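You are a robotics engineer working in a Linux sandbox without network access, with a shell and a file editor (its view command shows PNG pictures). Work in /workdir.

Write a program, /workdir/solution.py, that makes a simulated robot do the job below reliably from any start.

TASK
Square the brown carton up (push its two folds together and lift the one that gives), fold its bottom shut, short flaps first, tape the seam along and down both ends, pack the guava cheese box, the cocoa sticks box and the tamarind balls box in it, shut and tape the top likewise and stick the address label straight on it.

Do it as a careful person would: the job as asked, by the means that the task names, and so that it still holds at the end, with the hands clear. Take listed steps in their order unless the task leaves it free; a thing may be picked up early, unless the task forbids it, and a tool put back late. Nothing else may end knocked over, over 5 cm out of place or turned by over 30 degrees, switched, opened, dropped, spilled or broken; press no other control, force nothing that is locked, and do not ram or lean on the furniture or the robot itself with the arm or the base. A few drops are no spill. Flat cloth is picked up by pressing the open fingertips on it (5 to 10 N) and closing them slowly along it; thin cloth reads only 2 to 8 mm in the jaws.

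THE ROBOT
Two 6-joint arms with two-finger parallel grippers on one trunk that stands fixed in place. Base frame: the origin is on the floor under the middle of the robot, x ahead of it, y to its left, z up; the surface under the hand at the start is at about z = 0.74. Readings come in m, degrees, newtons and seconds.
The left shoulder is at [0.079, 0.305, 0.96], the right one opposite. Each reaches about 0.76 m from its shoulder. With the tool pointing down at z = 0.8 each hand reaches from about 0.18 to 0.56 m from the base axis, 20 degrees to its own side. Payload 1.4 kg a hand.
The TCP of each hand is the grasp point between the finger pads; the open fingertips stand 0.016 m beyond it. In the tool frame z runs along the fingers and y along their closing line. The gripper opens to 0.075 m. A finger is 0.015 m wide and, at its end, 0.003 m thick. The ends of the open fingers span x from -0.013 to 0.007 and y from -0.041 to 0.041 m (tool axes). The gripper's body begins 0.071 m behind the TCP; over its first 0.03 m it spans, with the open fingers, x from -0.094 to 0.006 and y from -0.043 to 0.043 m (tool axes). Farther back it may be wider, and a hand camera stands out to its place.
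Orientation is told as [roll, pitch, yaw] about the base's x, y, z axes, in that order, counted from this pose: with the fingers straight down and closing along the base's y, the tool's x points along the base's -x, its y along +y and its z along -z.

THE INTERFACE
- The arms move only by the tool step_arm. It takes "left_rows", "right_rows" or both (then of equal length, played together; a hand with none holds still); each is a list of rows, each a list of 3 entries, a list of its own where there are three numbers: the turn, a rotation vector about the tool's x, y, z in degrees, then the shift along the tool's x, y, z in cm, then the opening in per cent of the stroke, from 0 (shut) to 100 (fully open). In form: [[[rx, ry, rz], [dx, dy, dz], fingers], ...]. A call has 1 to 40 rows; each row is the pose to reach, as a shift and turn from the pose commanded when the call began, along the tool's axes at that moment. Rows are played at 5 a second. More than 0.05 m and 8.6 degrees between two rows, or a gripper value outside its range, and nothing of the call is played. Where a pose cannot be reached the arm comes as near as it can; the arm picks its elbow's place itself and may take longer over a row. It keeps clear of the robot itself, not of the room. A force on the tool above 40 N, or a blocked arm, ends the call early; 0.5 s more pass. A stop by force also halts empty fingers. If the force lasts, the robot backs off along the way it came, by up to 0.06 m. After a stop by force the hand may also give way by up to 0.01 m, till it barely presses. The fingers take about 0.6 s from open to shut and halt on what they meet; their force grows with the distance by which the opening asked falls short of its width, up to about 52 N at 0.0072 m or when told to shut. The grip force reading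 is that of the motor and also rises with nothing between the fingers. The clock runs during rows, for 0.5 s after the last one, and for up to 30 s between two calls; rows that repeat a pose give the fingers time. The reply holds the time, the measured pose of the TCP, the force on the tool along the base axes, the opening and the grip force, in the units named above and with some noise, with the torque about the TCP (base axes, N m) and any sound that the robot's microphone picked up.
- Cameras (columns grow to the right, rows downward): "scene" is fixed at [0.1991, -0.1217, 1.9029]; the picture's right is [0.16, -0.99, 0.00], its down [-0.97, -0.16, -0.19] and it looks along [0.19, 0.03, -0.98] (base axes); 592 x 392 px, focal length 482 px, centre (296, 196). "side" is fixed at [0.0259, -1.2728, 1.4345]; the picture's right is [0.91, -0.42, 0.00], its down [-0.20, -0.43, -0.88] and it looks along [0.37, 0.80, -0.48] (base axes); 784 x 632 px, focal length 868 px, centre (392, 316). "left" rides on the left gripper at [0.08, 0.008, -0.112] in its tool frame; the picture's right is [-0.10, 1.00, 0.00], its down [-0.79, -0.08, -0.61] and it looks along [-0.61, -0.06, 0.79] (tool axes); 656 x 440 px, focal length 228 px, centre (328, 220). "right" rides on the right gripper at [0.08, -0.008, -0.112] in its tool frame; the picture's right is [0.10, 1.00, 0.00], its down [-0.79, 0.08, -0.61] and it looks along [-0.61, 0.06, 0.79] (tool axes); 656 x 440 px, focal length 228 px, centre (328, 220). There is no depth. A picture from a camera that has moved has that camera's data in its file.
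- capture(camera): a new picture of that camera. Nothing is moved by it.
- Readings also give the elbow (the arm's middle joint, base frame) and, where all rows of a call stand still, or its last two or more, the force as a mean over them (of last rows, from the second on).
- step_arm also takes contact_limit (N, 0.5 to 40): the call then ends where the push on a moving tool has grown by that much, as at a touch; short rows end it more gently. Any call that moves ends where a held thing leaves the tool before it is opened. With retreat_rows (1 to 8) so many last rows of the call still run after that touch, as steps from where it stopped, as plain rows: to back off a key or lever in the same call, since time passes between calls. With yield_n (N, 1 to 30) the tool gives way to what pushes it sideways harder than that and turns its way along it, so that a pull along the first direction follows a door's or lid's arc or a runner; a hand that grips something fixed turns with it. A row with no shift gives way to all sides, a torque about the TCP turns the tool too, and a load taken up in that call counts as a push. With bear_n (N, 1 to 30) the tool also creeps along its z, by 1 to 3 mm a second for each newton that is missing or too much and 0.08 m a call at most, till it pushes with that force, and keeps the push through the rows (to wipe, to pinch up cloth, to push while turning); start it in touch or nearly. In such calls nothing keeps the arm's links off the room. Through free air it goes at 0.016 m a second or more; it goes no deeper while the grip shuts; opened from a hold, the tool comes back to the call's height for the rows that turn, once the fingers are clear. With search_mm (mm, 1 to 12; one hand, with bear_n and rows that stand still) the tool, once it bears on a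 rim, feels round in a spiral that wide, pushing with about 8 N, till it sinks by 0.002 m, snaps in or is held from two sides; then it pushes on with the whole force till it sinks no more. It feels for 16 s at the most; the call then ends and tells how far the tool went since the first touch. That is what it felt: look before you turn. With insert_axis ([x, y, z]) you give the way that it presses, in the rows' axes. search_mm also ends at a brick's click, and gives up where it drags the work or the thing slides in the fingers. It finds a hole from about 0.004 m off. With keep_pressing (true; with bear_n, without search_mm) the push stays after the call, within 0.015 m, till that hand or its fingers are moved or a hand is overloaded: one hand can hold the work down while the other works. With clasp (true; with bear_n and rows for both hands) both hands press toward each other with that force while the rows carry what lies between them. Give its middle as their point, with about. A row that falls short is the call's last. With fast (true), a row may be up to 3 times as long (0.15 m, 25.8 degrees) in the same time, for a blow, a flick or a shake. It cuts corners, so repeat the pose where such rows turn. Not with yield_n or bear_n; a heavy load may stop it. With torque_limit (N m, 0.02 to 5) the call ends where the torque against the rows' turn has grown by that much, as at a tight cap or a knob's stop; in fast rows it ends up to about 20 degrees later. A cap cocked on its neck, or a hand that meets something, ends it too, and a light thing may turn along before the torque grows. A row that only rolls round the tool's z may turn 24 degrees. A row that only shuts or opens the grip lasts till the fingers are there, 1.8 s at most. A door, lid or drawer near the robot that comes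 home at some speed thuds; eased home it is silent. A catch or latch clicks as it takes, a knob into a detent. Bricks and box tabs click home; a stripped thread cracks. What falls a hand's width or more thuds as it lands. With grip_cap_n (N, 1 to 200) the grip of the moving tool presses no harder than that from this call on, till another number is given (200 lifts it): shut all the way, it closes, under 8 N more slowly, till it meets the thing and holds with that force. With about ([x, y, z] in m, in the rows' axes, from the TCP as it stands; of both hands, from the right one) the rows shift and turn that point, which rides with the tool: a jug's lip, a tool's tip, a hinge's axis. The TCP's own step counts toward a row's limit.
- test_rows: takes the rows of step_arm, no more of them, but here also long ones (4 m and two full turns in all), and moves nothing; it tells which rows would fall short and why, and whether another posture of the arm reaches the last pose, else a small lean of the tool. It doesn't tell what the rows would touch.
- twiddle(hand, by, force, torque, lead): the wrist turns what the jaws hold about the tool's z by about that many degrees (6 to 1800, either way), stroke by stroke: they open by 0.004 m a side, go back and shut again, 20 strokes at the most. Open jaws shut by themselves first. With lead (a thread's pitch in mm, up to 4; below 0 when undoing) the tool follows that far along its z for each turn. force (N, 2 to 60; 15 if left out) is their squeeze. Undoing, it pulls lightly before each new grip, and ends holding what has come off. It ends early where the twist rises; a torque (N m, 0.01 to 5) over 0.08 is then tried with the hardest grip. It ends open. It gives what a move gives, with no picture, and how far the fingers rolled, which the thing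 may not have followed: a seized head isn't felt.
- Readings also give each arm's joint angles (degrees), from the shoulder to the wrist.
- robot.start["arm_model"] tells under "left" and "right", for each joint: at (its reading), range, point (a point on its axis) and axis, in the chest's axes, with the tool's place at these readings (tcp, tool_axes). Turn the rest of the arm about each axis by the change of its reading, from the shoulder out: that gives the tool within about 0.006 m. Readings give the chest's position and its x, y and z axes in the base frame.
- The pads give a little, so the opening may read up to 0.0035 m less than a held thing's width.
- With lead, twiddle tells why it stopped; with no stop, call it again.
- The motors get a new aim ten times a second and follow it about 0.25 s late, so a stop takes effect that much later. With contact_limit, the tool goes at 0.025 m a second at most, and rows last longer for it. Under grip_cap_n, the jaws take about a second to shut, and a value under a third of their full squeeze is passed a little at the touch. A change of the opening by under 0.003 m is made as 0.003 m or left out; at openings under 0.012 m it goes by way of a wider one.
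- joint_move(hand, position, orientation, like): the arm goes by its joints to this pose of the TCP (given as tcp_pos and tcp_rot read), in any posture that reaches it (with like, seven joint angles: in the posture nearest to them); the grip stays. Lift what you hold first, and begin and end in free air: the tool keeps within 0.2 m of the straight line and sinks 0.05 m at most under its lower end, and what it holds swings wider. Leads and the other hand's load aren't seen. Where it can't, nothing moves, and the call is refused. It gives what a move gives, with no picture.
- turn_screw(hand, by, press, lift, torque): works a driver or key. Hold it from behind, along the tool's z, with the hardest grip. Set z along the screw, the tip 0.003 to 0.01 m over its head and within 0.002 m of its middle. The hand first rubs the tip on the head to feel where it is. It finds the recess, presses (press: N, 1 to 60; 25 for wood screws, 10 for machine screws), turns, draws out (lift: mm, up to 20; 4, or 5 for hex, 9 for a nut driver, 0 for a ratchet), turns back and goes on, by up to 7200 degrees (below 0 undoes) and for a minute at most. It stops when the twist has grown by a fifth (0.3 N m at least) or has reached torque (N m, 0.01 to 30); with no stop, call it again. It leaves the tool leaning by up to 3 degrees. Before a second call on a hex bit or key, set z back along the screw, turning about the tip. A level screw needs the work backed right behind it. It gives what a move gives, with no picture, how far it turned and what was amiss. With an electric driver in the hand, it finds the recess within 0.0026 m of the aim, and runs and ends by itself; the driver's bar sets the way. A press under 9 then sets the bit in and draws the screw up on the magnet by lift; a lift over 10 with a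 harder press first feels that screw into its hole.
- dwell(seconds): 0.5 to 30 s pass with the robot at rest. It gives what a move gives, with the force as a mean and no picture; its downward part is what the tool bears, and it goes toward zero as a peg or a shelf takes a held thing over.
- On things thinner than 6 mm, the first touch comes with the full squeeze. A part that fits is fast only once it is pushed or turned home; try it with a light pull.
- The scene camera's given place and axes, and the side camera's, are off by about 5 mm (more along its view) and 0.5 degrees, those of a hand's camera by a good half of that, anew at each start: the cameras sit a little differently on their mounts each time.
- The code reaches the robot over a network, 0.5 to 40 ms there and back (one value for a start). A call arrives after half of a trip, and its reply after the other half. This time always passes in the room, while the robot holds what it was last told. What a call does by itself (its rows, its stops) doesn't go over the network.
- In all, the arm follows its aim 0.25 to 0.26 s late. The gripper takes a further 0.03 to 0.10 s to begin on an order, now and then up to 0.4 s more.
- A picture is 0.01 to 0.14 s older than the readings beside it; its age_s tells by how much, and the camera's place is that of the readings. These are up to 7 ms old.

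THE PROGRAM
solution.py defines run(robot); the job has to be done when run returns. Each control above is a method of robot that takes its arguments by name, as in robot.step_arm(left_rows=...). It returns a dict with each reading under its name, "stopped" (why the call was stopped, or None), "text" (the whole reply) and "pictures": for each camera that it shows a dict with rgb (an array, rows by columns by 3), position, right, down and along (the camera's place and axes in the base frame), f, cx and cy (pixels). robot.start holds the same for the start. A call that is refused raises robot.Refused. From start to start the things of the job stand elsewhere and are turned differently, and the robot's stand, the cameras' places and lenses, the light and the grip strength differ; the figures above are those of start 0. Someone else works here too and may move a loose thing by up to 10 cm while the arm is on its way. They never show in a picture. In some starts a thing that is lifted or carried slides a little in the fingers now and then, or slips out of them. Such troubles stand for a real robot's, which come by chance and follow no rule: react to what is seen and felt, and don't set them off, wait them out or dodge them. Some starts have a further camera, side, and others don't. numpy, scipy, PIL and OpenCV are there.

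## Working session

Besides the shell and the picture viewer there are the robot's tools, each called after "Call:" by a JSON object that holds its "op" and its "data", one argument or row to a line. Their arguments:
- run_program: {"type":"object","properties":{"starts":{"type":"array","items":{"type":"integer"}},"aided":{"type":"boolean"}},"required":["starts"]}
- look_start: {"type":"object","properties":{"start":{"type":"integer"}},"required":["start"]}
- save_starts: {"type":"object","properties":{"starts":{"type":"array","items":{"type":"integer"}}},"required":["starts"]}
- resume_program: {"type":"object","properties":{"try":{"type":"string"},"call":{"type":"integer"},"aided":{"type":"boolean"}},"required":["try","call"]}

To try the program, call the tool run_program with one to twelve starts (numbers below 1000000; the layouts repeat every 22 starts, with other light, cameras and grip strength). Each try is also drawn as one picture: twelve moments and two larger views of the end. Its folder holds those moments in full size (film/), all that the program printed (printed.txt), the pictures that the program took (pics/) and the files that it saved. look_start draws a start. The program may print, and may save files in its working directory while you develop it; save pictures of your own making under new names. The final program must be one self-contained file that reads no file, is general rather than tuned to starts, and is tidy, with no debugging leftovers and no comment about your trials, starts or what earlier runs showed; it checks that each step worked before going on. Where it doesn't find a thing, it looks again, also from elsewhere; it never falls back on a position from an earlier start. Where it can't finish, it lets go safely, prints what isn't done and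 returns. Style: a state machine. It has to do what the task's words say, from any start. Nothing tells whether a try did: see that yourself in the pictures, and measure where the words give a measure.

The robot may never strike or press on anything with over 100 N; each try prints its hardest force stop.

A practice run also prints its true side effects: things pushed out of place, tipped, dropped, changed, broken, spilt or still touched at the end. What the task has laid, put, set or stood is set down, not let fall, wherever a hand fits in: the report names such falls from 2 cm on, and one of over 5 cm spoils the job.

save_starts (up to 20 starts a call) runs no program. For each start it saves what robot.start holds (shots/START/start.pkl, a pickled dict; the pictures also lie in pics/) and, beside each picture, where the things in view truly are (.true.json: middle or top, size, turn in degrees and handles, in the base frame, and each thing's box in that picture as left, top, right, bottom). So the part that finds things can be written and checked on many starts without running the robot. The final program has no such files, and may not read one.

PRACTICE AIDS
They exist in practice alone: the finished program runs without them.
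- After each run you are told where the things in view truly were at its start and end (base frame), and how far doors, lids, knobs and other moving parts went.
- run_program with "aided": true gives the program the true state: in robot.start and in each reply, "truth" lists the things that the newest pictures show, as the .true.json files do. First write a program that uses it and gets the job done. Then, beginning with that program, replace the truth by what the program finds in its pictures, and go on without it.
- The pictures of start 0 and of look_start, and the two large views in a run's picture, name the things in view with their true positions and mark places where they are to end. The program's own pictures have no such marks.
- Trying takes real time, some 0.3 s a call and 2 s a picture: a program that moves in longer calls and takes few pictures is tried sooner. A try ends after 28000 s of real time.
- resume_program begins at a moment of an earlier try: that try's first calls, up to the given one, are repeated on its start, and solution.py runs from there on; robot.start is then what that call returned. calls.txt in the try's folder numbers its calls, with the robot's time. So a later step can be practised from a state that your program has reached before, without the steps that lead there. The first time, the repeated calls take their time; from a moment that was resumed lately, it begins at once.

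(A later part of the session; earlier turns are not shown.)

```bash
cd /workdir && cat parts/h_job.py
```

```text
# ------------------------------------------------------------------------------ the job

class Job(Skills):
    """The states of the job. Each looks at how things stand, and does what is left to do."""

    def __init__(self, robot):
        super().__init__(robot)
        self.bench = self.squaring_place = None
        self.turning_spot = self.zones = None
        self.packed = []

    def run(self, state=0):
        """Go through the states. One that fails is entered again, till its patience is used up."""
        setbacks = collections.Counter()
        while state < len(STATES) and setbacks[state] < PATIENCE:
            name, step = STATES[state]
            try:
                step(self)
                state += 1
            except Moved:
                setbacks[state] += 1
                if self.right.load:
                    self.recover()
            except Trouble as trouble:
                print(f'While trying to {name}: {trouble}.')
                setbacks[state] += 3
                self.recover()
        self.recover()
        print('Not done: ' + '; '.join(name for name, _ in STATES[state:]) if STATES[state:] else 'Done.')

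    # -------------------------------------------------------------------------- getting ready

    def survey(self):
        """Find all things, and calibrate the arms and the cameras on them."""
        rig, world = self.rig, self.world
        self.park(*rig.arms)
        views = [rig.look(rig.scene)]
        world.find_table(views)
        for thing in world.things:
            world.locate(thing, views)
        for arm in rig.arms:
            for pose in self.survey_poses(arm):
                rig.travel(arm, pose)
                views.append(rig.look(arm))
            self.park(arm)
        fingers = [fingertip_term([view for view in views if view.owner is arm]) for arm in rig.arms]
        if self.carton.on_table or world.locate(self.carton, views):
            world.calibrate(views, [self.carton], (30, 20, 12), fingers)
            for reaches in ((20, 14, 10, 7, 5), (10, 7, 5)):
                world.calibrate(views, [thing for thing in world.things if thing.on_table], reaches, fingers)
                world.orient_flat_carton(views)
        missing = [thing for thing in world.things if not world.locate(thing, views)]
        if missing or not world.locate_label(views):
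            raise Trouble(f'the {(missing + [self.label])[0].name} is not to be seen')
        world.calibrate(views, world.things + [self.label], (6, 4, 3, 2, 2), fingers)
        world.find_table(views)
        for arm in rig.arms:
            arm.goal = arm.pose
        self.gun.home = self.gun.x.copy()

    def survey_poses(self, arm, count=10):
        """Poses well above the table, in postures that differ as much as they can."""
        obstacles = self.world.obstacles(floor=TABLE + 0.08)
        sights = [self.carton, self.carton, self.gun if arm is self.right else self.world.feeder]
        targets = [thing.pose.p for thing in sights if thing.on_table] or [BEST_BENCH]
        poses = (viewpoint(RANDOM.choice(targets), aim(*RANDOM.uniform((-110, 15, -150), (110, 90, 150))),
                           RANDOM.uniform(0.25, 0.42)) for _ in range(4000))
        poses = list(itertools.islice((pose for pose in poses if self.rig.ease(arm, [pose], obstacles) > 25), 60))
        q = np.array([arm.joints(pose) for pose in [arm.goal] + poses])
        distances, chosen, tour = norm(q[:, None] - q), [0], [0]
        for _ in range(count):
            chosen.append(distances[chosen].min(0).argmax())
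        while set(chosen) - set(tour):
            tour.append(min(set(chosen) - set(tour), key=lambda k: distances[tour[-1], k]))
        return [poses[k - 1] for k in tour[1:]]

    def lay_out(self):
        """Choose where to square the carton and where to work on it, clear of what has to stay."""
        rig, world, carton = self.rig, self.world, self.carton
        standing = world.obstacles([carton, self.gun, *world.boxes], floor=TABLE - 0.1)
        box = lattice((-0.11, -0.135, 0), (0.11, 0.135, 0.15))
        outside = fold_grip(2).moved((0.02, 0, 0.004))
        swing = [outside, outside.backed(0.04), fold_grip(70), fold_grip(140)]

        def places(turns):
            options = itertools.product(grid(BEST_BENCH - (0.03, 0.04, 0), 0.07, 0.11, 0.01), turns)
            options = sorted(options, key=lambda option: norm(np.r_[option[0] - BEST_BENCH, option[1] / 400]))
            return (Pose(spot, rz(BENCH_YAW + turn)) for spot, turn in options)

        def room(place, points):
            return min(1000 * standing.gap(placed(place, points)) - 12, 1000 * world.depth_on_top(place.p) - 90)

        def squaring_ease(place):
            return least(lambda: room(place, lattice((-0.235, -0.125, 0), (0.25, 0.125, 0.07))),
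                         lambda: self.fold_stop(place, standing)[1] - 4,
                         lambda: rig.ease(self.right, [place @ pose for pose in swing], standing, 0),
                         lambda: 1000 * world.depth_on_top(place @ outside.p) - 20,
                         lambda: self.plan_haul(Carton.made_up(place, Carton.FRONT), [None], [self.bench], standing)[1])

        self.bench = choose(places([0]), lambda place: room(place, box), 'find room to work')
        self.squaring_place = choose(places([-3, -7, -11, -15, -19]), squaring_ease, 'find room to square the carton')
        goal = self.flat_goal.p
        self.turning_spot = choose(
            by_distance(grid(goal, 0.14, 0.14, 0.02), goal),
            lambda spot: min(min(1000 * standing.gap(placed(pose, FLAT_SHEET)), 1000 * world.depth_on_top(pose.p) - 60)
                             for pose in self.sliding_path(spot)[1:]), 'turn the flat carton', 25)
        self.zones = [self.bench @ block((-0.2, -0.16, 0), (0.25, 0.4, 0.2)),
                      self.squaring_place @ block((-0.18, -0.15, 0), (0.28, 0.15, 0.2))]
        hand = self.right.balls(self.right.joints(self.squaring_place @ outside), 0)[12:]
        self.zones += [block(ball[:3] - ball[3] - 0.006, ball[:3] + ball[3] + 0.006) for ball in hand]

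    @property
    def flat_goal(self):
        return self.squaring_place @ Pose((Carton.WIDTH / 2, 0, 0))

    def sliding_path(self, spot):
        """The flat carton's poses on its way: to a spot, round on it, and on to its goal."""
        start, goal = self.carton.pose, self.flat_goal
        corners = [start, Pose(spot, start.R), Pose(spot, goal.R), goal]
        if norm(start.turn_to(goal)) < 10:
            corners = [start, goal]
        return [start] + [a.toward(b, share) for a, b in zip(corners, corners[1:]) for share in np.linspace(0.2, 1, 5)]

    def make_room(self):
        """Move the boxes and the tape gun out of the carton's way."""
        gun = self.gun
        zones = self.zones + [pose @ block((-0.21, -0.155, 0), (0.21, 0.155, 0.1))
                              for pose in self.sliding_path(self.turning_spot)[1:]]
        self.keep_clear(zones)
        if Solids(zones).gap(placed(gun.pose, gun.balls)) < -0.005:
            self.move_gun(zones)

    def keep_clear(self, zones=None):
        """Move the boxes that lie where the carton or the hands have to go."""
        zones = (zones or self.zones) + [self.bench @ END_ROOM]
        self.take_stock()
        for box in sorted(self.world.boxes, key=lambda box: box.x[0]):
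            if box.on_table and Solids(zones).gap(placed(box.pose, box.balls)) < -0.008:
                self.set_aside(box, zones)

    def gun_ease(self, place):
        """How easily the tape gun can be taken up from a place."""
        pose = place @ Gun.GRIP
        return least(lambda: self.right.slack(pose), lambda: self.rig.ease(
            self.right, column(pose), self.world.obstacles(but=[self.gun]), Gun.jaws))

    def move_gun(self, zones):
        """Slide the gun to a free place; if it can be done, to one from which it can be taken up."""
        gun = self.gun
        places = self.free_places(gun, zones, grid(gun.x, 0.14, 0.2, 0.02), gun.x[2] + np.arange(0, 66, 5), 0.015, -0.04)
        places = sorted(places, key=lambda place: (-(min(self.gun_ease(place), 9) // 3),
                                                   norm(np.r_[place.p - gun.pose.p, gun.pose.turn_to(place) / 600])))
        self.slide_gun(places)
        raise Moved('the tape gun has been slid aside')

    def slide_carton(self):
        """Slide and turn the flat carton, stroke by stroke, to where it is to be squared."""
        for _ in range(16):
            turn = self.carton.pose.turn_to(self.flat_goal)[2]
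            spot, tolerance = (self.turning_spot, 0.04) if abs(turn) > 6 else (self.flat_goal.p, 0.012)
            if norm(self.carton.pose.p - spot) > tolerance:
                self.drag_carton(spot)
            elif abs(turn) > 6:
                self.nudge(turn)
            else:
                return
        raise Trouble('the flat carton does not come to its place')

    def drag_carton(self, spot):
        """Drag the flat carton under two fingertips to a spot."""
        rig, carton, arm = self.rig, self.carton, self.right
        obstacles = self.world.obstacles(but=[carton])

        def way(shift):
            middle = arm.upright((carton.pose.p + spot) / 2 + (shift, 0, 0.009))
            return [middle.moved(half * (spot - carton.pose.p)) for half in (-0.5, 0.5)]

        shift = choose((0, -0.03, -0.06, -0.09), lambda shift: rig.ease(arm, way(shift), obstacles), 'drag the carton')
        carton.shear(2)
        self.drag(carton, arm, lambda: way(shift), FULL_OPENING, 6)

    def nudge(self, turn):
        """Turn the flat carton by a part of an angle, pushing at its edge next to a corner."""
        rig, carton = self.rig, self.carton
        obstacles, standing = (self.world.obstacles([carton], floor) for floor in (TABLE - 0.01, TABLE - 0.1))

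        def stroke(arm, point, inward, angle):
            pivot = Pose(np.cross(UP, inward) * 0.11 ** 2 / np.cross(point, inward)[2])
            places = [carton.pose @ pivot.turned(rz(share * angle)) @ pivot.inverse() for share in np.linspace(0, 1, 5)]
            tips = [places[0] @ (point - 0.028 * inward)] + [place @ (point - 0.002 * inward) for place in places]
            return places, [arm.upright(tip + 0.002 * UP) for tip in tips]

        def ease(option):
            places, way = stroke(*option)
            return min(rig.ease(option[0], way + [way[0].raised(HOVER), way[-1].raised(HOVER)], obstacles, 0),
                       1000 * self.world.depth_on_top(places[-1].p) - 50,
                       *[1000 * standing.gap(placed(place, FLAT_SHEET)) for place in places[1:]])

        sense = np.sign(turn)
        pushes = [(arm, end * np.array(point), end * np.array(inward)) for arm in rig.arms[::-1] for end in (1, -1)
                  for point, inward in (((0.145, -0.122 * sense, 0), (0, sense, 0)), ((0.177, 0.095 * sense, 0), (-1, 0, 0)))]
        pushes.sort(key=lambda push: norm(stroke(*push, 20 * sense)[0][-1].p - self.turning_spot))
        option = choose([(*push, sense * min(abs(turn), most)) for most in (35, 20, 10) for push in pushes],
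                        ease, 'turn the flat carton', 12)
        arm = option[0]
        self.park(rig.other(arm))
        self.approach(carton, {arm: stroke(*option)[1][0].raised(HOVER)}, 0)
        places, way = stroke(*option)
        self.close_in({arm: [way[0].raised(0.012)] + way})
        rig.move(arm, way[-1].raised(HOVER))
        carton.put(places[-1])
        self.find(carton, arm)

    # -------------------------------------------------------------------------- the carton

    def square(self):
        """Open the carton, and bend it as far past square as it then springs back."""
        carton = self.carton
        self.keep_clear()
        for jaws in (0.005, 0.008, 0.003) * 3:
            if carton.handled:
                self.measure_corner()
                self.bring_back()
            if carton.corner > 87:
                return
            if carton.corner < NEARLY_FLAT:
                self.slide_carton()
            self.push_folds(jaws if carton.corner < NEARLY_FLAT else 0.022)
        raise Trouble('the carton does not stay square')

    def bring_back(self):
        """Bring the lying carton back to where it is squared; one that has hardly opened is pressed flat."""
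        carton, left = self.carton, self.left
        way = (carton.base.inverse() @ self.squaring_place.p)[0]
        if carton.corner < NEARLY_FLAT:
            self.drag_carton(self.flat_goal.p)
        elif way > 0.03:
            stop = self.stop_fold({}, 0).moved(way * carton.base.R[:, 0])
            self.rig.move(left, stop, stop.backed(0.05), speed=0.05)
            carton.put(carton.pose @ Pose((way, 0, 0)))
            self.look_over()

    def stop_fold(self, other_hand, jaws):
        """Set the left fingertips down behind the fold, while the other hand may wait at a pose."""
        carton, left = self.carton, self.left
        stop = self.fold_stop(carton.base, self.world.obstacles([carton], TABLE - 0.1))[0]
        if not stop:
            raise Trouble('the left hand does not reach the fold')
        self.approach(carton, {left: (carton.base @ stop).backed(0.01).raised(0.04), **other_hand}, {left: 0, self.right: jaws})
        self.touch_down(left, carton.base @ stop)
        return carton.base @ stop

    def fold_stop(self, base, obstacles):
        """The left hand's pose behind the fold that stays on the table, in the base's frame; and its ease."""
        stops = [tip_at((-Carton.LENGTH / 2 - 0.007, 0, 0.0015), aim(azimuth, 55, -90)) for azimuth in (0, 8, 16, 24)]
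        return best_of(stops, lambda stop: self.rig.ease(self.left, [base @ stop], obstacles, 0), 12)

    def push_folds(self, jaws, bend=145):
        """Push the two folds together, lift the one that gives and swing it over to an angle.

        The flat carton gives only to a push between its two layers: the lower finger slides on the
        table, and the jaws stand so far open that the upper one meets that gap. A fold that has
        risen already is taken between the two fingertips.
        """
        rig, carton, left, right = self.rig, self.carton, self.left, self.right
        start = carton.corner
        flat = start < NEARLY_FLAT

        def fold(corner):
            return carton.base @ fold_grip(corner).moved((0, 0, 0.003) if flat else (-0.006, 0, 0.002))

        def pushed(corner, effort):
            push, down = (effort * np.interp(corner, FOLD_FORCES[0], forces) for forces in FOLD_FORCES[1:])
            return {left: stop.pressing(0.9 * push * outward - 6 * UP),
                    right: fold(corner).pressing(-push * outward - down * UP)}

        def swing(first, last, arms=rig.arms, effort=1):
            corners = np.linspace(first, last, 8)
            rig.move_together({arm: [pushed(corner, effort)[arm] for corner in corners] for arm in arms}, 0.04)
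            return norm(left.pose @ TIP - right.pose @ TIP)
< truncated lines 281-487 >
...=0):
            flap = carton.flap(carton.FRONT, angle)
            pose = tip_at(flap @ (-0.003, 0.015, 0.054), carton.pose.R @ aim(azimuth, 55), (0.004, 0, 0.016))
            return pose.pressing(force * flap.R[:, 0])

        def ease(dip):
            turns = ((first, 0), (20, 0), (40, 0), (60, 0), (58, 18), (64, 32), (78, 62), (90, 90))
            return rig.ease(left, [hold(dip, first).backed(0.055)] + [hold(dip, *turn) for turn in turns], obstacles, FLAP_JAWS)

        dip = choose(range(8, 39, 3), ease, 'take the far flap', 2)
        azimuth = choose((150, 135, 165, 120), lambda azimuth: rig.ease(right, [push(azimuth, -30), push(azimuth, 90)],
                                                                        obstacles, 0), 'push the near flap')
        rig.travel(left, hold(dip, first).backed(0.055), FLAP_JAWS)
        planned = carton.pose
        self.find(carton, left)
        if not carton.pose.is_near(planned, 0.03, 15):
            raise Trouble('the carton has slipped away')
        self.close_in({left: [hold(dip, first).backed(0.04), hold(dip, first)]})
        self.pinch(left)
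        rig.move(left, *map(bearing, np.linspace(first, 40, 8)), speed=0.04)
        if right.goal.wrench.any():
            rig.move(right, right.goal.raised(0.02), right.goal.raised(0.1))
        rig.move(left, bearing(50), bearing(60), speed=0.04)
        carton.upper[carton.BACK] = 60
        rig.travel(right, push(azimuth, -30), 0)
        self.close_in({right: [push(azimuth, -15), push(azimuth, 0), push(azimuth, 10, 3)]}, 0.03)
        force = 5
        for angle in (17, 24, 31, 39, 47, 56, 65, 74, 83, 92, 92):
            rig.move_together({left: [bearing(np.clip(90 - angle, 50, 60), pull=0.7 * force * cos_sin(angle)[0])],
                               right: [push(azimuth, angle, force)]}, 0.04)
            force += np.clip(200 * (right.lag - left.lag) @ carton.flap(carton.FRONT, angle).R[:, 0], -1.5, 1.5) + 0.3
        left.jaws = carton.CARD
        rig.move(left, bearing(52, 4, FLAP_JAWS / 2, pull=1.5), bearing(58, 18, FLAP_JAWS, pull=2.5), speed=0.02, jaws=FLAP_JAWS)
        rig.move(left, *[bearing(angle, turn, FLAP_JAWS, pull=pull)
                         for angle, turn, pull in np.linspace((64, 32, 2.5), (92, 92, 1), 4)], speed=0.04)
        rig.move_together({left: [hold(dip + (92 - angle) / 6, angle, angle, FLAP_JAWS) for angle in (75, 60, 45)],
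                           right: [push(azimuth, angle) for angle in (75, 60, 45)]}, 0.04)
        rig.move_together({arm: [arm.goal.backed(0.04).raised(0.03)] for arm in rig.arms})
        carton.upper[1::2] = 43

    # -------------------------------------------------------------------------- the tape

    def tape(self):
        """Tape the seam in one strip: up the right wall, along the top and down the left wall."""
        rig, carton, left, right = self.rig, self.carton, self.left, self.right
        self.put_gun_down()
        if self.gun_ease(self.gun.pose) < 3:
            self.move_gun(self.zones[:1])
        self.take(right, self.gun, Gun.GRIP)
        strip = Strip(rig, carton)
        rig.move(right, right.goal.raised(HOVER))

        def flatten(height):
            return tip_at(carton.rim @ (-0.07, 0, height), carton.pose.R @ aim(0, 32), FINGER_EDGE)

        rig.travel(right, strip.gun_at(strip.UP_WALL[0] + (0.05, 0, 0)))
        self.approach(carton, {left: flatten(0.06).backed(0.07)}, 0.07)
        if strip.seat.follow() > 8:
            raise Moved('the tape gun has turned in the jaws')
        self.close_in({left: [flatten(0.065), flatten(0.04)]})
        rig.move(left, flatten(0.025).pressing(-8 * UP), flatten(0.002).pressing(-21 * UP), speed=0.04, jaws=0.03)
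        rig.move(right, strip.gun_at(strip.UP_WALL[0] + (0.015, 0, 0)))
        strip.roll(strip.UP_WALL, 3)
        strip.round_corner(strip.UP_WALL, strip.FIRST_HALF)
        strip.roll(strip.FIRST_HALF, 6)
        rig.move(left, flatten(0.002), flatten(0.04))
        carton.upper[:] = 90
        self.park(left)
        strip.roll(strip.SECOND_HALF, 6)
        strip.round_corner(strip.SECOND_HALF, strip.DOWN_WALL)
        self.brace(left, [right.goal] + [strip.gun_at(place, strip.PUSH) for place in strip.DOWN_WALL],
                   offsets=(-0.01, -0.04, -0.07, 0.04))
        strip.roll(strip.DOWN_WALL, 3)
        rig.move(right, strip.gun_at(strip.DOWN_WALL[1] - (0.015, 0, 0)))
        self.unbrace(left)
        strip.cut()

    def put_gun_down(self):
        if self.right.load:
            self.put_down(self.right, self.gun.pose)
            self.find(self.gun, self.right)

    def put_gun_back(self):
        gun = self.gun
        self.put_gun_down()
        home = Pose((*gun.home[:2], TABLE), rz(gun.home[2]))
        if not gun.pose.is_near(home, 0.025, 12):
            self.slide_gun([home.toward(gun.pose, share) for share in (0, 0.1, 0.2)])
            raise Moved('the tape gun has been slid back')

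    # -------------------------------------------------------------------------- the boxes

    def packing_grip(self, box, place, obstacles):
        """The grip by which the right hand can take a box from a place to pack it; and its ease."""
        return best_of(map(box.end_grip, (0, 180)), lambda grip: self.rig.ease(
            self.right, column(place @ grip), obstacles, box.jaws))

    def set_aside(self, box, zones):
        """Move a box to a free place; if it can be done, to one from which it can be packed."""
        standing = self.carton if self.carton.bed is None else Carton.made_up(self.bench, None)
        obstacles = self.world.obstacles([box, self.carton], also=[standing])
        spots = by_distance(grid((0.35, 0.0), 0.2, 0.46, 0.02), HANDOVER)
        places = list(self.free_places(box, zones, spots, range(-90, 270, 30)))
        handy = (place for place in places if self.packing_grip(box, place, obstacles)[1] >= 8)
        self.carry_box(box, itertools.islice(handy, 300), places)

    def pack(self):
        """Put the handiest box in the carton: the first two at its ends, the third between them."""
        rig, world, carton, arm = self.rig, self.world, self.carton, self.right
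        if any(self.note_if_packed(box) for box in world.boxes if box.on_table and box.handled):
            return
        self.take_stock()
        end = (1, -1, 0)[len(self.packed)]
        grips = {box: self.packing_grip(box, box.pose, world.obstacles([box])) for box in world.boxes if box not in self.packed}
        box = min(grips, key=lambda box: (grips[box][1] < 2) * norm(box.pose.p - HANDOVER))
        grip, ease = grips[box]

        def way(last_lean):
            near, far = 0.036 * end, (0.0805 - box.size[1] / 2) * end
            return [tip_at(carton.rim @ (x, -0.034, z), carton.pose.R @ ry(-6 * end) @ aim(90, 90 - lean))
                    for x, z, lean in ((near, 0.125, 12), (near, 0.1, 10), (near, -0.007, 5), (far, -0.04, last_lean),
                                       (far, -0.06, last_lean))]

        if ease < 2:
            self.set_aside(box, carton.bulk())
            raise Moved(f'the {box.name} has been brought within reach')
        self.park(self.left)
        self.take(arm, box, grip, BOX_GRIP)
        rig.move(arm, arm.goal.raised(HOVER))
        lean = choose((0, 3, 6), lambda lean: min(map(arm.slack, way(lean))), 'reach into the carton', 3)
        self.approach(carton, {arm: way(lean)[0]}, 0)
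        poses = way(lean)
        self.close_in({arm: poses[1:]})
        arm.load, box.on_table = None, True
        rig.grip(arm, box.size[1] + 0.01)
        rig.move(arm, *poses[-2::-1])
        if not self.note_if_packed(box):
            raise Trouble(f'the {box.name} is not to be seen in the carton')

    def note_if_packed(self, box):
        """Look into the carton for a box, from one place after another."""
        def views():
            yield self.rig.look(self.right)
            self.park(self.right)
            yield self.rig.look(self.rig.scene)
            self.face(self.right, self.carton.rim.p, (75, 65), (0.3, 0.26))
            yield self.rig.look(self.right)

        if any(self.world.shows_packed(box, view) for view in views()):
            box.on_table, self.carton.filled = False, True
            self.packed.append(box)
        return box in self.packed

    # -------------------------------------------------------------------------- the label

    def take_label(self):
        """Pinch the label's free end and peel it off; first drag the carton aside if it is in the way."""
        rig, world, carton, label, arm = self.rig, self.world, self.carton, self.label, self.left
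        aside = self.bench.R[:, 0]

        def way_in(tilt, grip):
            pose = label.pose @ label.stance @ label.tipped(tilt, -0.015) @ grip
            return [pose.backed(0.04), pose.backed(0.03), pose]

        def way_out(pose):
            return [pose.backed(0.03).raised(0.03), pose.backed(0.03).raised(0.07)]

        def ease(option):
            (shift, tilt), slant, roll = option
            moved, grip = carton.at(carton.pose.moved(shift * aside)), label.grip(slant, roll)
            obstacles = world.obstacles([label, carton], also=[moved])
            return (1 if shift else 2.5) * least(
                lambda: rig.ease(arm, way_in(tilt, grip), obstacles, label.jaws),
                lambda: min(map(arm.slack, way_out(way_in(tilt, grip)[-1]))),
                lambda: rig.ease(arm, [moved.rim @ LABEL_PLACE @ LABEL_LAYING @ grip], obstacles, 0.015),
                lambda: 1000 * world.obstacles([carton], TABLE - 0.1).gap(placed(moved.pose, moved.balls)) + 50 * (not shift))

        def drag():
            first = self.right.upright(carton.rim @ (0.03, 0, 0))
            return [first, first.moved((shift + 0.01) * aside)]

        plans = sorted(itertools.product((0, 0.05, 0.1, 0.14), (18, 26, 34, 42)), key=lambda plan: plan[1] + 80 * plan[0])
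        self.park(self.right)
        self.face(arm, label.pose @ label.stance.p, distances=(0.22, 0.28))
        if not world.locate_label(self.find(world.feeder, arm)):
            raise Trouble('the label is not on its feeder')
        (shift, tilt), slant, roll = choose(itertools.product(plans, (0, 10, -10, 20, -20, 30), (-90, 90)),
                                            ease, 'take the label', 7)
        if shift:
            self.drag(carton, self.right, drag, BRACE_JAWS, 9)
            raise Moved('the carton has been dragged aside')
        grip = label.grip(slant, roll)
        ready, *way = way_in(tilt, grip)
        self.approach(world.feeder, {arm: ready}, label.jaws)
        self.close_in({arm: way}, 0.03)
        rig.grip(arm, 0)
        arm.load, arm.grip, label.on_table = label, grip, False
        rig.move(arm, *way_out(way[-1]), speed=0.04)

    def lay_label(self):
        """Fetch the label, lay its far end on the carton, hold it there and let go."""
        rig, world, carton, left, right = self.rig, self.world, self.carton, self.left, self.right
        if not left.load:
            self.take_label()
        self.approach(carton, {left: (carton.rim @ LABEL_PLACE @ LABEL_LAYING @ left.grip).raised(0.04),
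                               right: self.dab(0.03, 0)[0].raised(HOVER)}, 0)
        held = world.see_label(left.pose @ left.grip.inverse(), rig.look(right))
        if not held:
            left.load = None
            raise Trouble('the label is not in the hand')
        pose = carton.rim @ LABEL_PLACE @ LABEL_LAYING @ held.inverse() @ left.pose
        self.close_in({left: [pose.raised(0.025), pose]}, 0.03)
        self.close_in({right: self.dab(0.03, 0)}, 0.03)
        left.load = None
        rig.grip(left, 0.015)
        rig.move(left, pose.backed(0.04), pose.backed(0.07).raised(0.02), speed=0.04)
        if not world.see_label(carton.rim @ LABEL_PLACE, rig.look(right)):
            rig.grip(left, 0)
            left.load = self.label
            raise Trouble('the label has not stayed on the carton')

    def dab(self, x, y):
        """The right hand's way down on to a point of the label."""
        pose = self.right.upright(self.carton.rim @ LABEL_PLACE @ (x, y, 0))
        return [pose.raised(0.012), pose.raised(-0.002).pressing(-8 * UP)]

    def press_label(self):
        rig, carton, arm = self.rig, self.carton, self.right
        self.park(self.left)
        rig.move(arm, arm.goal.raised(0.04))
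        self.approach(carton, {arm: self.dab(0.03, 0)[0].raised(0.03)}, 0)
        for spot in itertools.product((0.03, 0, -0.03), (0, 0.02, -0.02)):
            rig.move(arm, arm.goal.raised(0.015), *self.dab(*spot), speed=0.04)
        rig.move(arm, arm.goal.raised(HOVER))
        seen = self.world.see_label(carton.rim @ LABEL_PLACE, rig.look(arm))
        if not seen or not seen.is_near(carton.rim @ LABEL_PLACE, 0.02, 8):
            raise Trouble('the label is not seen straight on the carton')

    def look_over(self):
        for arm in self.rig.arms:
            self.face(arm, self.carton.rim.p)
        views = self.find(self.carton, *self.rig.arms)
        self.world.fit_shape(views)
        return views


PATIENCE = 12
CREASING_TIME = 8
NEARLY_FLAT = 10
BEST_BENCH = np.array([0.425, -0.11, TABLE])
BENCH_YAW = -90
END_ROOM = block((0, -0.15, 0), (0.33, 0.15, 0.2))
SLANT = np.array([-0.094, 0, -0.05])
FINGER_EDGE = np.array([0.007, 0, 0.016])
FLAP_JAWS = 0.04
CREASE = ((0, 10, 48, 90), (0, 1.5, 7.5, 12), (0.07, 0.07, 0.037, 0.047))
LABEL_PLACE = Pose((0, -0.035, Carton.CARD / 2))
LABEL_LAYING = Label.tipped(21, 0.035)
HANDOVER = np.array([0.33, 0.09, TABLE])
FLAT_SHEET = lattice((-0.178, -0.122, 0), (0.178, 0.122, 0))
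FOLD_FORCES = ((2, 15, 30, 45, 65, 94, 115, 140), (15, 15, 12, 8, 6, 3.5, 0.5, 0), (0, 1, 2, 3, 5, 10, 9, 6))


def fold_grip(corner):
    """The pose that pushes at the free fold, in the frame of the wall on the table."""
    c, s = cos_sin(corner)
    return tip_at((Carton.LENGTH / 2 + Carton.WIDTH * c, 0, Carton.WIDTH * s - 0.0034), aim(180, 45, 90))


STATES = [('survey the table', Job.survey),
          ('lay out the work', Job.lay_out),
          ('make room', Job.make_room),
          ('slide the flat carton into reach', Job.slide_carton),
          ('square the carton up', Job.square),
          ('stand it on its top', Job.stand_up),
          ('fold the bottom shut', Job.fold_flaps),
          ('tape the bottom', Job.tape),
          ('put the tape gun down', Job.put_gun_down),
          ('lay the carton on its end', Job.lay_on_end),
          ('stand it on its bottom', Job.stand_up),
          ('pack the first box', Job.pack),
          ('pack the second box', Job.pack),
          ('pack the third box', Job.pack),
          ('fold the top shut', Job.fold_flaps),
          ('tape the top', Job.tape),
          ('put the tape gun back', Job.put_gun_back),
          ('lay the label on', Job.lay_label),
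          ('press the label down', Job.press_label)]


def run(robot):
    Job(robot).run()
```

```bash
cd /workdir && sed -n 278,490p parts/h_job.py
```

```text
            corners = np.linspace(first, last, 8)
            rig.move_together({arm: [pushed(corner, effort)[arm] for corner in corners] for arm in arms}, 0.04)
            return norm(left.pose @ TIP - right.pose @ TIP)

        def gives():
            edge = carton.base @ fold_grip(2)
            edge = edge.raised(self.touch_down(right, edge.moved(0.014 * outward)) - 0.002)
            rig.move_together({left: [stop.pressing(5 * outward - 5 * UP)], right: [edge.pressing(-6 * outward - 3 * UP)]}, 0.03)
            span = swing(2, 2, effort=0.6)
            swing(10, 15, effort=1.15)
            return span - swing(20, 45) > 0.012

        def give_up(corner):
            rig.move(right, *map(fold, np.linspace(corner, 12, 8)), fold(12).moved(0.045 * outward), speed=0.05)
            rig.move_together({arm: [arm.goal.raised(0), arm.goal.backed(0.02).raised(0.02)] for arm in rig.arms})

        stop = self.stop_fold({right: fold(start).backed(0.05)}, jaws)
        outward, carton.handled = carton.base.R[:, 0], True
        if not flat:
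            self.close_in({right: [fold(start).backed(0.025), fold(start)]})
        elif not gives():
            return give_up(45)
        swing(45 if flat else start, 94)
        if right.lag[2] > 0.007:
            return give_up(94)
        rig.move(left, stop, stop.backed(0.02))
        carton.shear(94)
        self.park(left)
        swing(94, 112, [right])
        if right.lag[2] > 0.007:
            return give_up(112)
        swing(112, bend, [right])
        rig.call('dwell', seconds=CREASING_TIME)
        rig.move(right, *[fold(corner).pressing(-down * UP) for corner, down in np.linspace((bend, 4), (92, 0), 6)],
                 fold(88).backed(0.06), speed=0.06)
        carton.shear(88)

    def measure_corner(self):
        """See at what angle the walls of the lying carton have come to rest."""
        rig, world, carton = self.rig, self.world, self.carton
        for arm in rig.arms:
            self.face(arm, carton.base.p + 0.07 * UP)
        views = [rig.look(owner) for owner in (rig.scene, *rig.arms)]
        evidence, believed = world.evidence(carton, views), carton.x

        def match(corner):
            carton.x = believed.copy()
            carton.shear(corner)
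            carton.sigma[3] = 15
            world.locate(carton, views)
            world.fit_shape(views)
            return outline_match(evidence) - 0.4

        corner = best_of((carton.corner, *range(92, 0, -15)), match, 0.25)[0]
        if corner is None:
            carton.x, carton.handled = believed, True
            raise Trouble('the carton cannot be made out')
        match(corner)

    def carry(self, beds, places):
        """Carry the carton by a flap to one of these places, to lie on one of these walls or to stand."""
        rig, carton = self.rig, self.carton
        plan = self.plan_haul(carton, beds, places)[0]
        if not plan:
            raise Trouble('there is no way to carry the carton')
        place, lift, haul = plan
        arm, after, body = haul.arm, haul.pinch.carton.at(place), carton.middle.inverse() @ haul.start
        helper = rig.other(arm)
        self.park(helper)
        self.approach(carton, {arm: haul.way_in()[0]}, Pinch.JAWS)
        haul.start = carton.middle @ body
        ready, taken = haul.way_in()[1:]
        if haul.pinch.by_end:
            self.wedge_in(arm, ready, taken)
        else:
            self.close_in({arm: [ready, taken]})
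        self.pinch(arm)
        self.unbrace(helper)
        rig.move(arm, *[frame @ haul.pinch.pose for frame in haul.flight(after.middle, lift)])
        down, clear = haul.way_out(after.middle)
        rig.move(arm, down, speed=0.04)
        carton.x, carton.bed = after.x, after.bed
        if haul.pinch.by_end:
            self.brace(helper, [down, clear])
        rig.grip(arm, 0.014 if haul.pinch.by_end else Pinch.JAWS)
        rig.move(arm, clear)
        self.unbrace(helper)
        if carton.bed is None:
            carton.name_sides(BENCH_YAW)
        self.look_over()

    def centre(self, slack=0.012):
        """Set the standing carton on the bench, unless it stands there."""
        if not self.carton.pose.is_near(self.bench, slack, 250 * slack):
            self.carry([None], [self.bench, self.bench.turned(rz(180))])

    def tumble(self, *beds):
        """Give the carton a quarter turn, on to one of these walls or to stand."""
        turns = sorted(range(0, 360, 15), key=lambda turn: abs(nearest(turn, 0)))
        self.carry(beds, [self.bench @ Pose((0, -back, 0), rz(turn)) for back in (0, 0.03, 0.06) for turn in turns])

    def push_into_reach(self):
        """Push the lying carton away along an arc, till a hand has room to take its upper flap."""
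        rig, carton, arm = self.rig, self.carton, self.right
        obstacles = self.world.obstacles([carton], TABLE - 0.1)

        def places(length, radius):
            pivot = Pose((radius, 0, 0))
            return [carton.pose @ pivot.turned(rz(-math.degrees(arc / radius))) @ pivot.inverse()
                    for arc in np.linspace(0, length, 5)]

        def way(length, radius):
            fingers = tip_at((-0.1 ** 2 / radius, -0.135, 0.132), aim(90, 88))
            return [carton.pose @ fingers.moved((0, -0.02, 0))] + [place @ fingers for place in places(length, radius)]

        def ease(arc):
            return least(lambda: min(1000 * obstacles.gap(placed(place, carton.balls)) for place in places(*arc)[2:]) - 5,
                         lambda: rig.ease(arm, way(*arc), obstacles),
                         lambda: self.plan_haul(carton.at(places(*arc)[-2]), [None], [self.bench])[1])

        arc = choose(itertools.product((0.02, 0.035, 0.05, 0.07, 0.1), (0.2, 0.13, 0.4, 2)), ease, 'get at the carton', 5)
        self.park(self.left)
        self.approach(carton, {arm: way(*arc)[0].raised(0.035)}, FULL_OPENING)
        poses = way(*arc)
        self.close_in({arm: poses + [poses[-2].raised(0.03)]})
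        carton.put(places(*arc)[-1])
        self.look_over()

    def stand_up(self):
        carton = self.carton
        self.keep_clear()
        if carton.bed == carton.FRONT and self.plan_haul(carton, [None], [self.bench])[1] < 2:
            self.push_into_reach()
            raise Moved('the carton has been pushed into reach')
        if carton.bed is not None:
            self.tumble(None)
        self.centre()

    def lay_on_end(self):
        self.keep_clear()
        if self.carton.bed is None:
            self.tumble(Carton.LEFT, Carton.RIGHT)

    # -------------------------------------------------------------------------- the flaps

    def fold_flaps(self):
        """Fold the short flaps in, and the long ones over them till they hold them down."""
        carton = self.carton
        self.keep_clear()
        if carton.upper[::2].min() < 60 or self.measure_long_flaps().max() < 12:
            carton.upper[::2] = np.minimum(carton.upper[::2], 45)
            self.centre(0.025)
            self.fold_short_flaps()
        self.fold_long_flaps()
        if self.measure_long_flaps().min() < 33:
            raise Trouble('the flaps do not stay folded')

    def measure_long_flaps(self):
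        """See at what angles the long flaps have come to rest."""
        carton, views = self.carton, self.look_over()
        evidence = self.world.evidence(carton, views)

        def fits(k, angle):
            carton.upper[k] = angle
            return outline_match(evidence)

        for k in (carton.FRONT, carton.BACK) * 2:
            carton.upper[k] = max(range(0, 49, 4), key=functools.partial(fits, k))
        self.world.fit_shape(views)
        return carton.upper[1::2]

    def fold_short_flaps(self):
        """Push both short flaps in at once, and lay the right hand's slanted edge across both."""
        rig, carton, left, right = self.rig, self.carton, self.left, self.right

        def push(arm, angle):
            flap = carton.flap(1 - arm.side, angle)
            axes = carton.pose.R @ (aim(10, 36) if arm is left else aim(180, 52, 180))
            pose = tip_at(flap @ (-0.006, 0, 0.052), axes)
            return pose.pressing(np.interp(angle, (0, 10, 100), (0, 2, 4.5)) * flap.R[:, 0])

        self.approach(carton, {arm: push(arm, -35) for arm in rig.arms}, 0)
        self.close_in({arm: [push(arm, angle) for angle in (-15, 0, 10, 24)] for arm in rig.arms}, 0.015)
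        rig.move_together({arm: [push(arm, angle) for angle in np.linspace(32, 94 - 4 * arm.side, 8)] for arm in rig.arms}, 0.04)
        across = tip_at(carton.rim @ (-0.05, -0.021, 0.001), right.goal.R)
        rig.move(right, right.goal.raised(0.04), across.raised(0.06), across.raised(0.04), across.pressing(-4 * UP, SLANT), speed=0.07)
        rig.move_together({left: [push(left, 70)], right: [across.pressing(-9 * UP, (TIP + SLANT) / 2)]}, 0.04)
        rig.move(left, left.goal.backed(0.07))
        carton.upper[::2] = 88

    def fold_long_flaps(self):
        """Fold the long flaps flat, and let them spring back.

        A push slides the carton unless the other hand holds it. So the left hand takes the far flap
        by its end and turns it halfway, the right pushes the near one down, and the left opens
        and bears down on both.
        """
        rig, carton, left, right = self.rig, self.carton, self.left, self.right
        obstacles, first = self.world.obstacles(but=[carton]), carton.upper[carton.BACK]
        first *= first > 8

        def hold(dip, angle, turn=0, jaws=carton.CARD):
            axes = carton.flap(carton.BACK, angle - turn).R @ rx(270 - dip - turn / 6) @ rz(90)
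            return tip_at(carton.flap(carton.BACK, angle) @ (-0.002, -0.08, 0.047), axes, FINGER_EDGE + (0, jaws / 2, 0))

        def bearing(angle, *rest, pull=0):
            pose, (down, lever) = hold(dip, angle, *rest), (np.interp(angle, CREASE[0], row) for row in CREASE[1:])
            return pose.pressing(carton.pose.R @ (0, -pull, -down), pose.inverse() @ carton.flap(carton.BACK, 90) @ (0, -0.07, lever))

        def push(azimuth, angle, force=0):
            flap = carton.flap(carton.FRONT, angle)
            pose = tip_at(flap @ (-0.003, 0.015, 0.054), carton.pose.R @ aim(azimuth, 55), (0.004, 0, 0.016))
            return pose.pressing(force * flap.R[:, 0])
```

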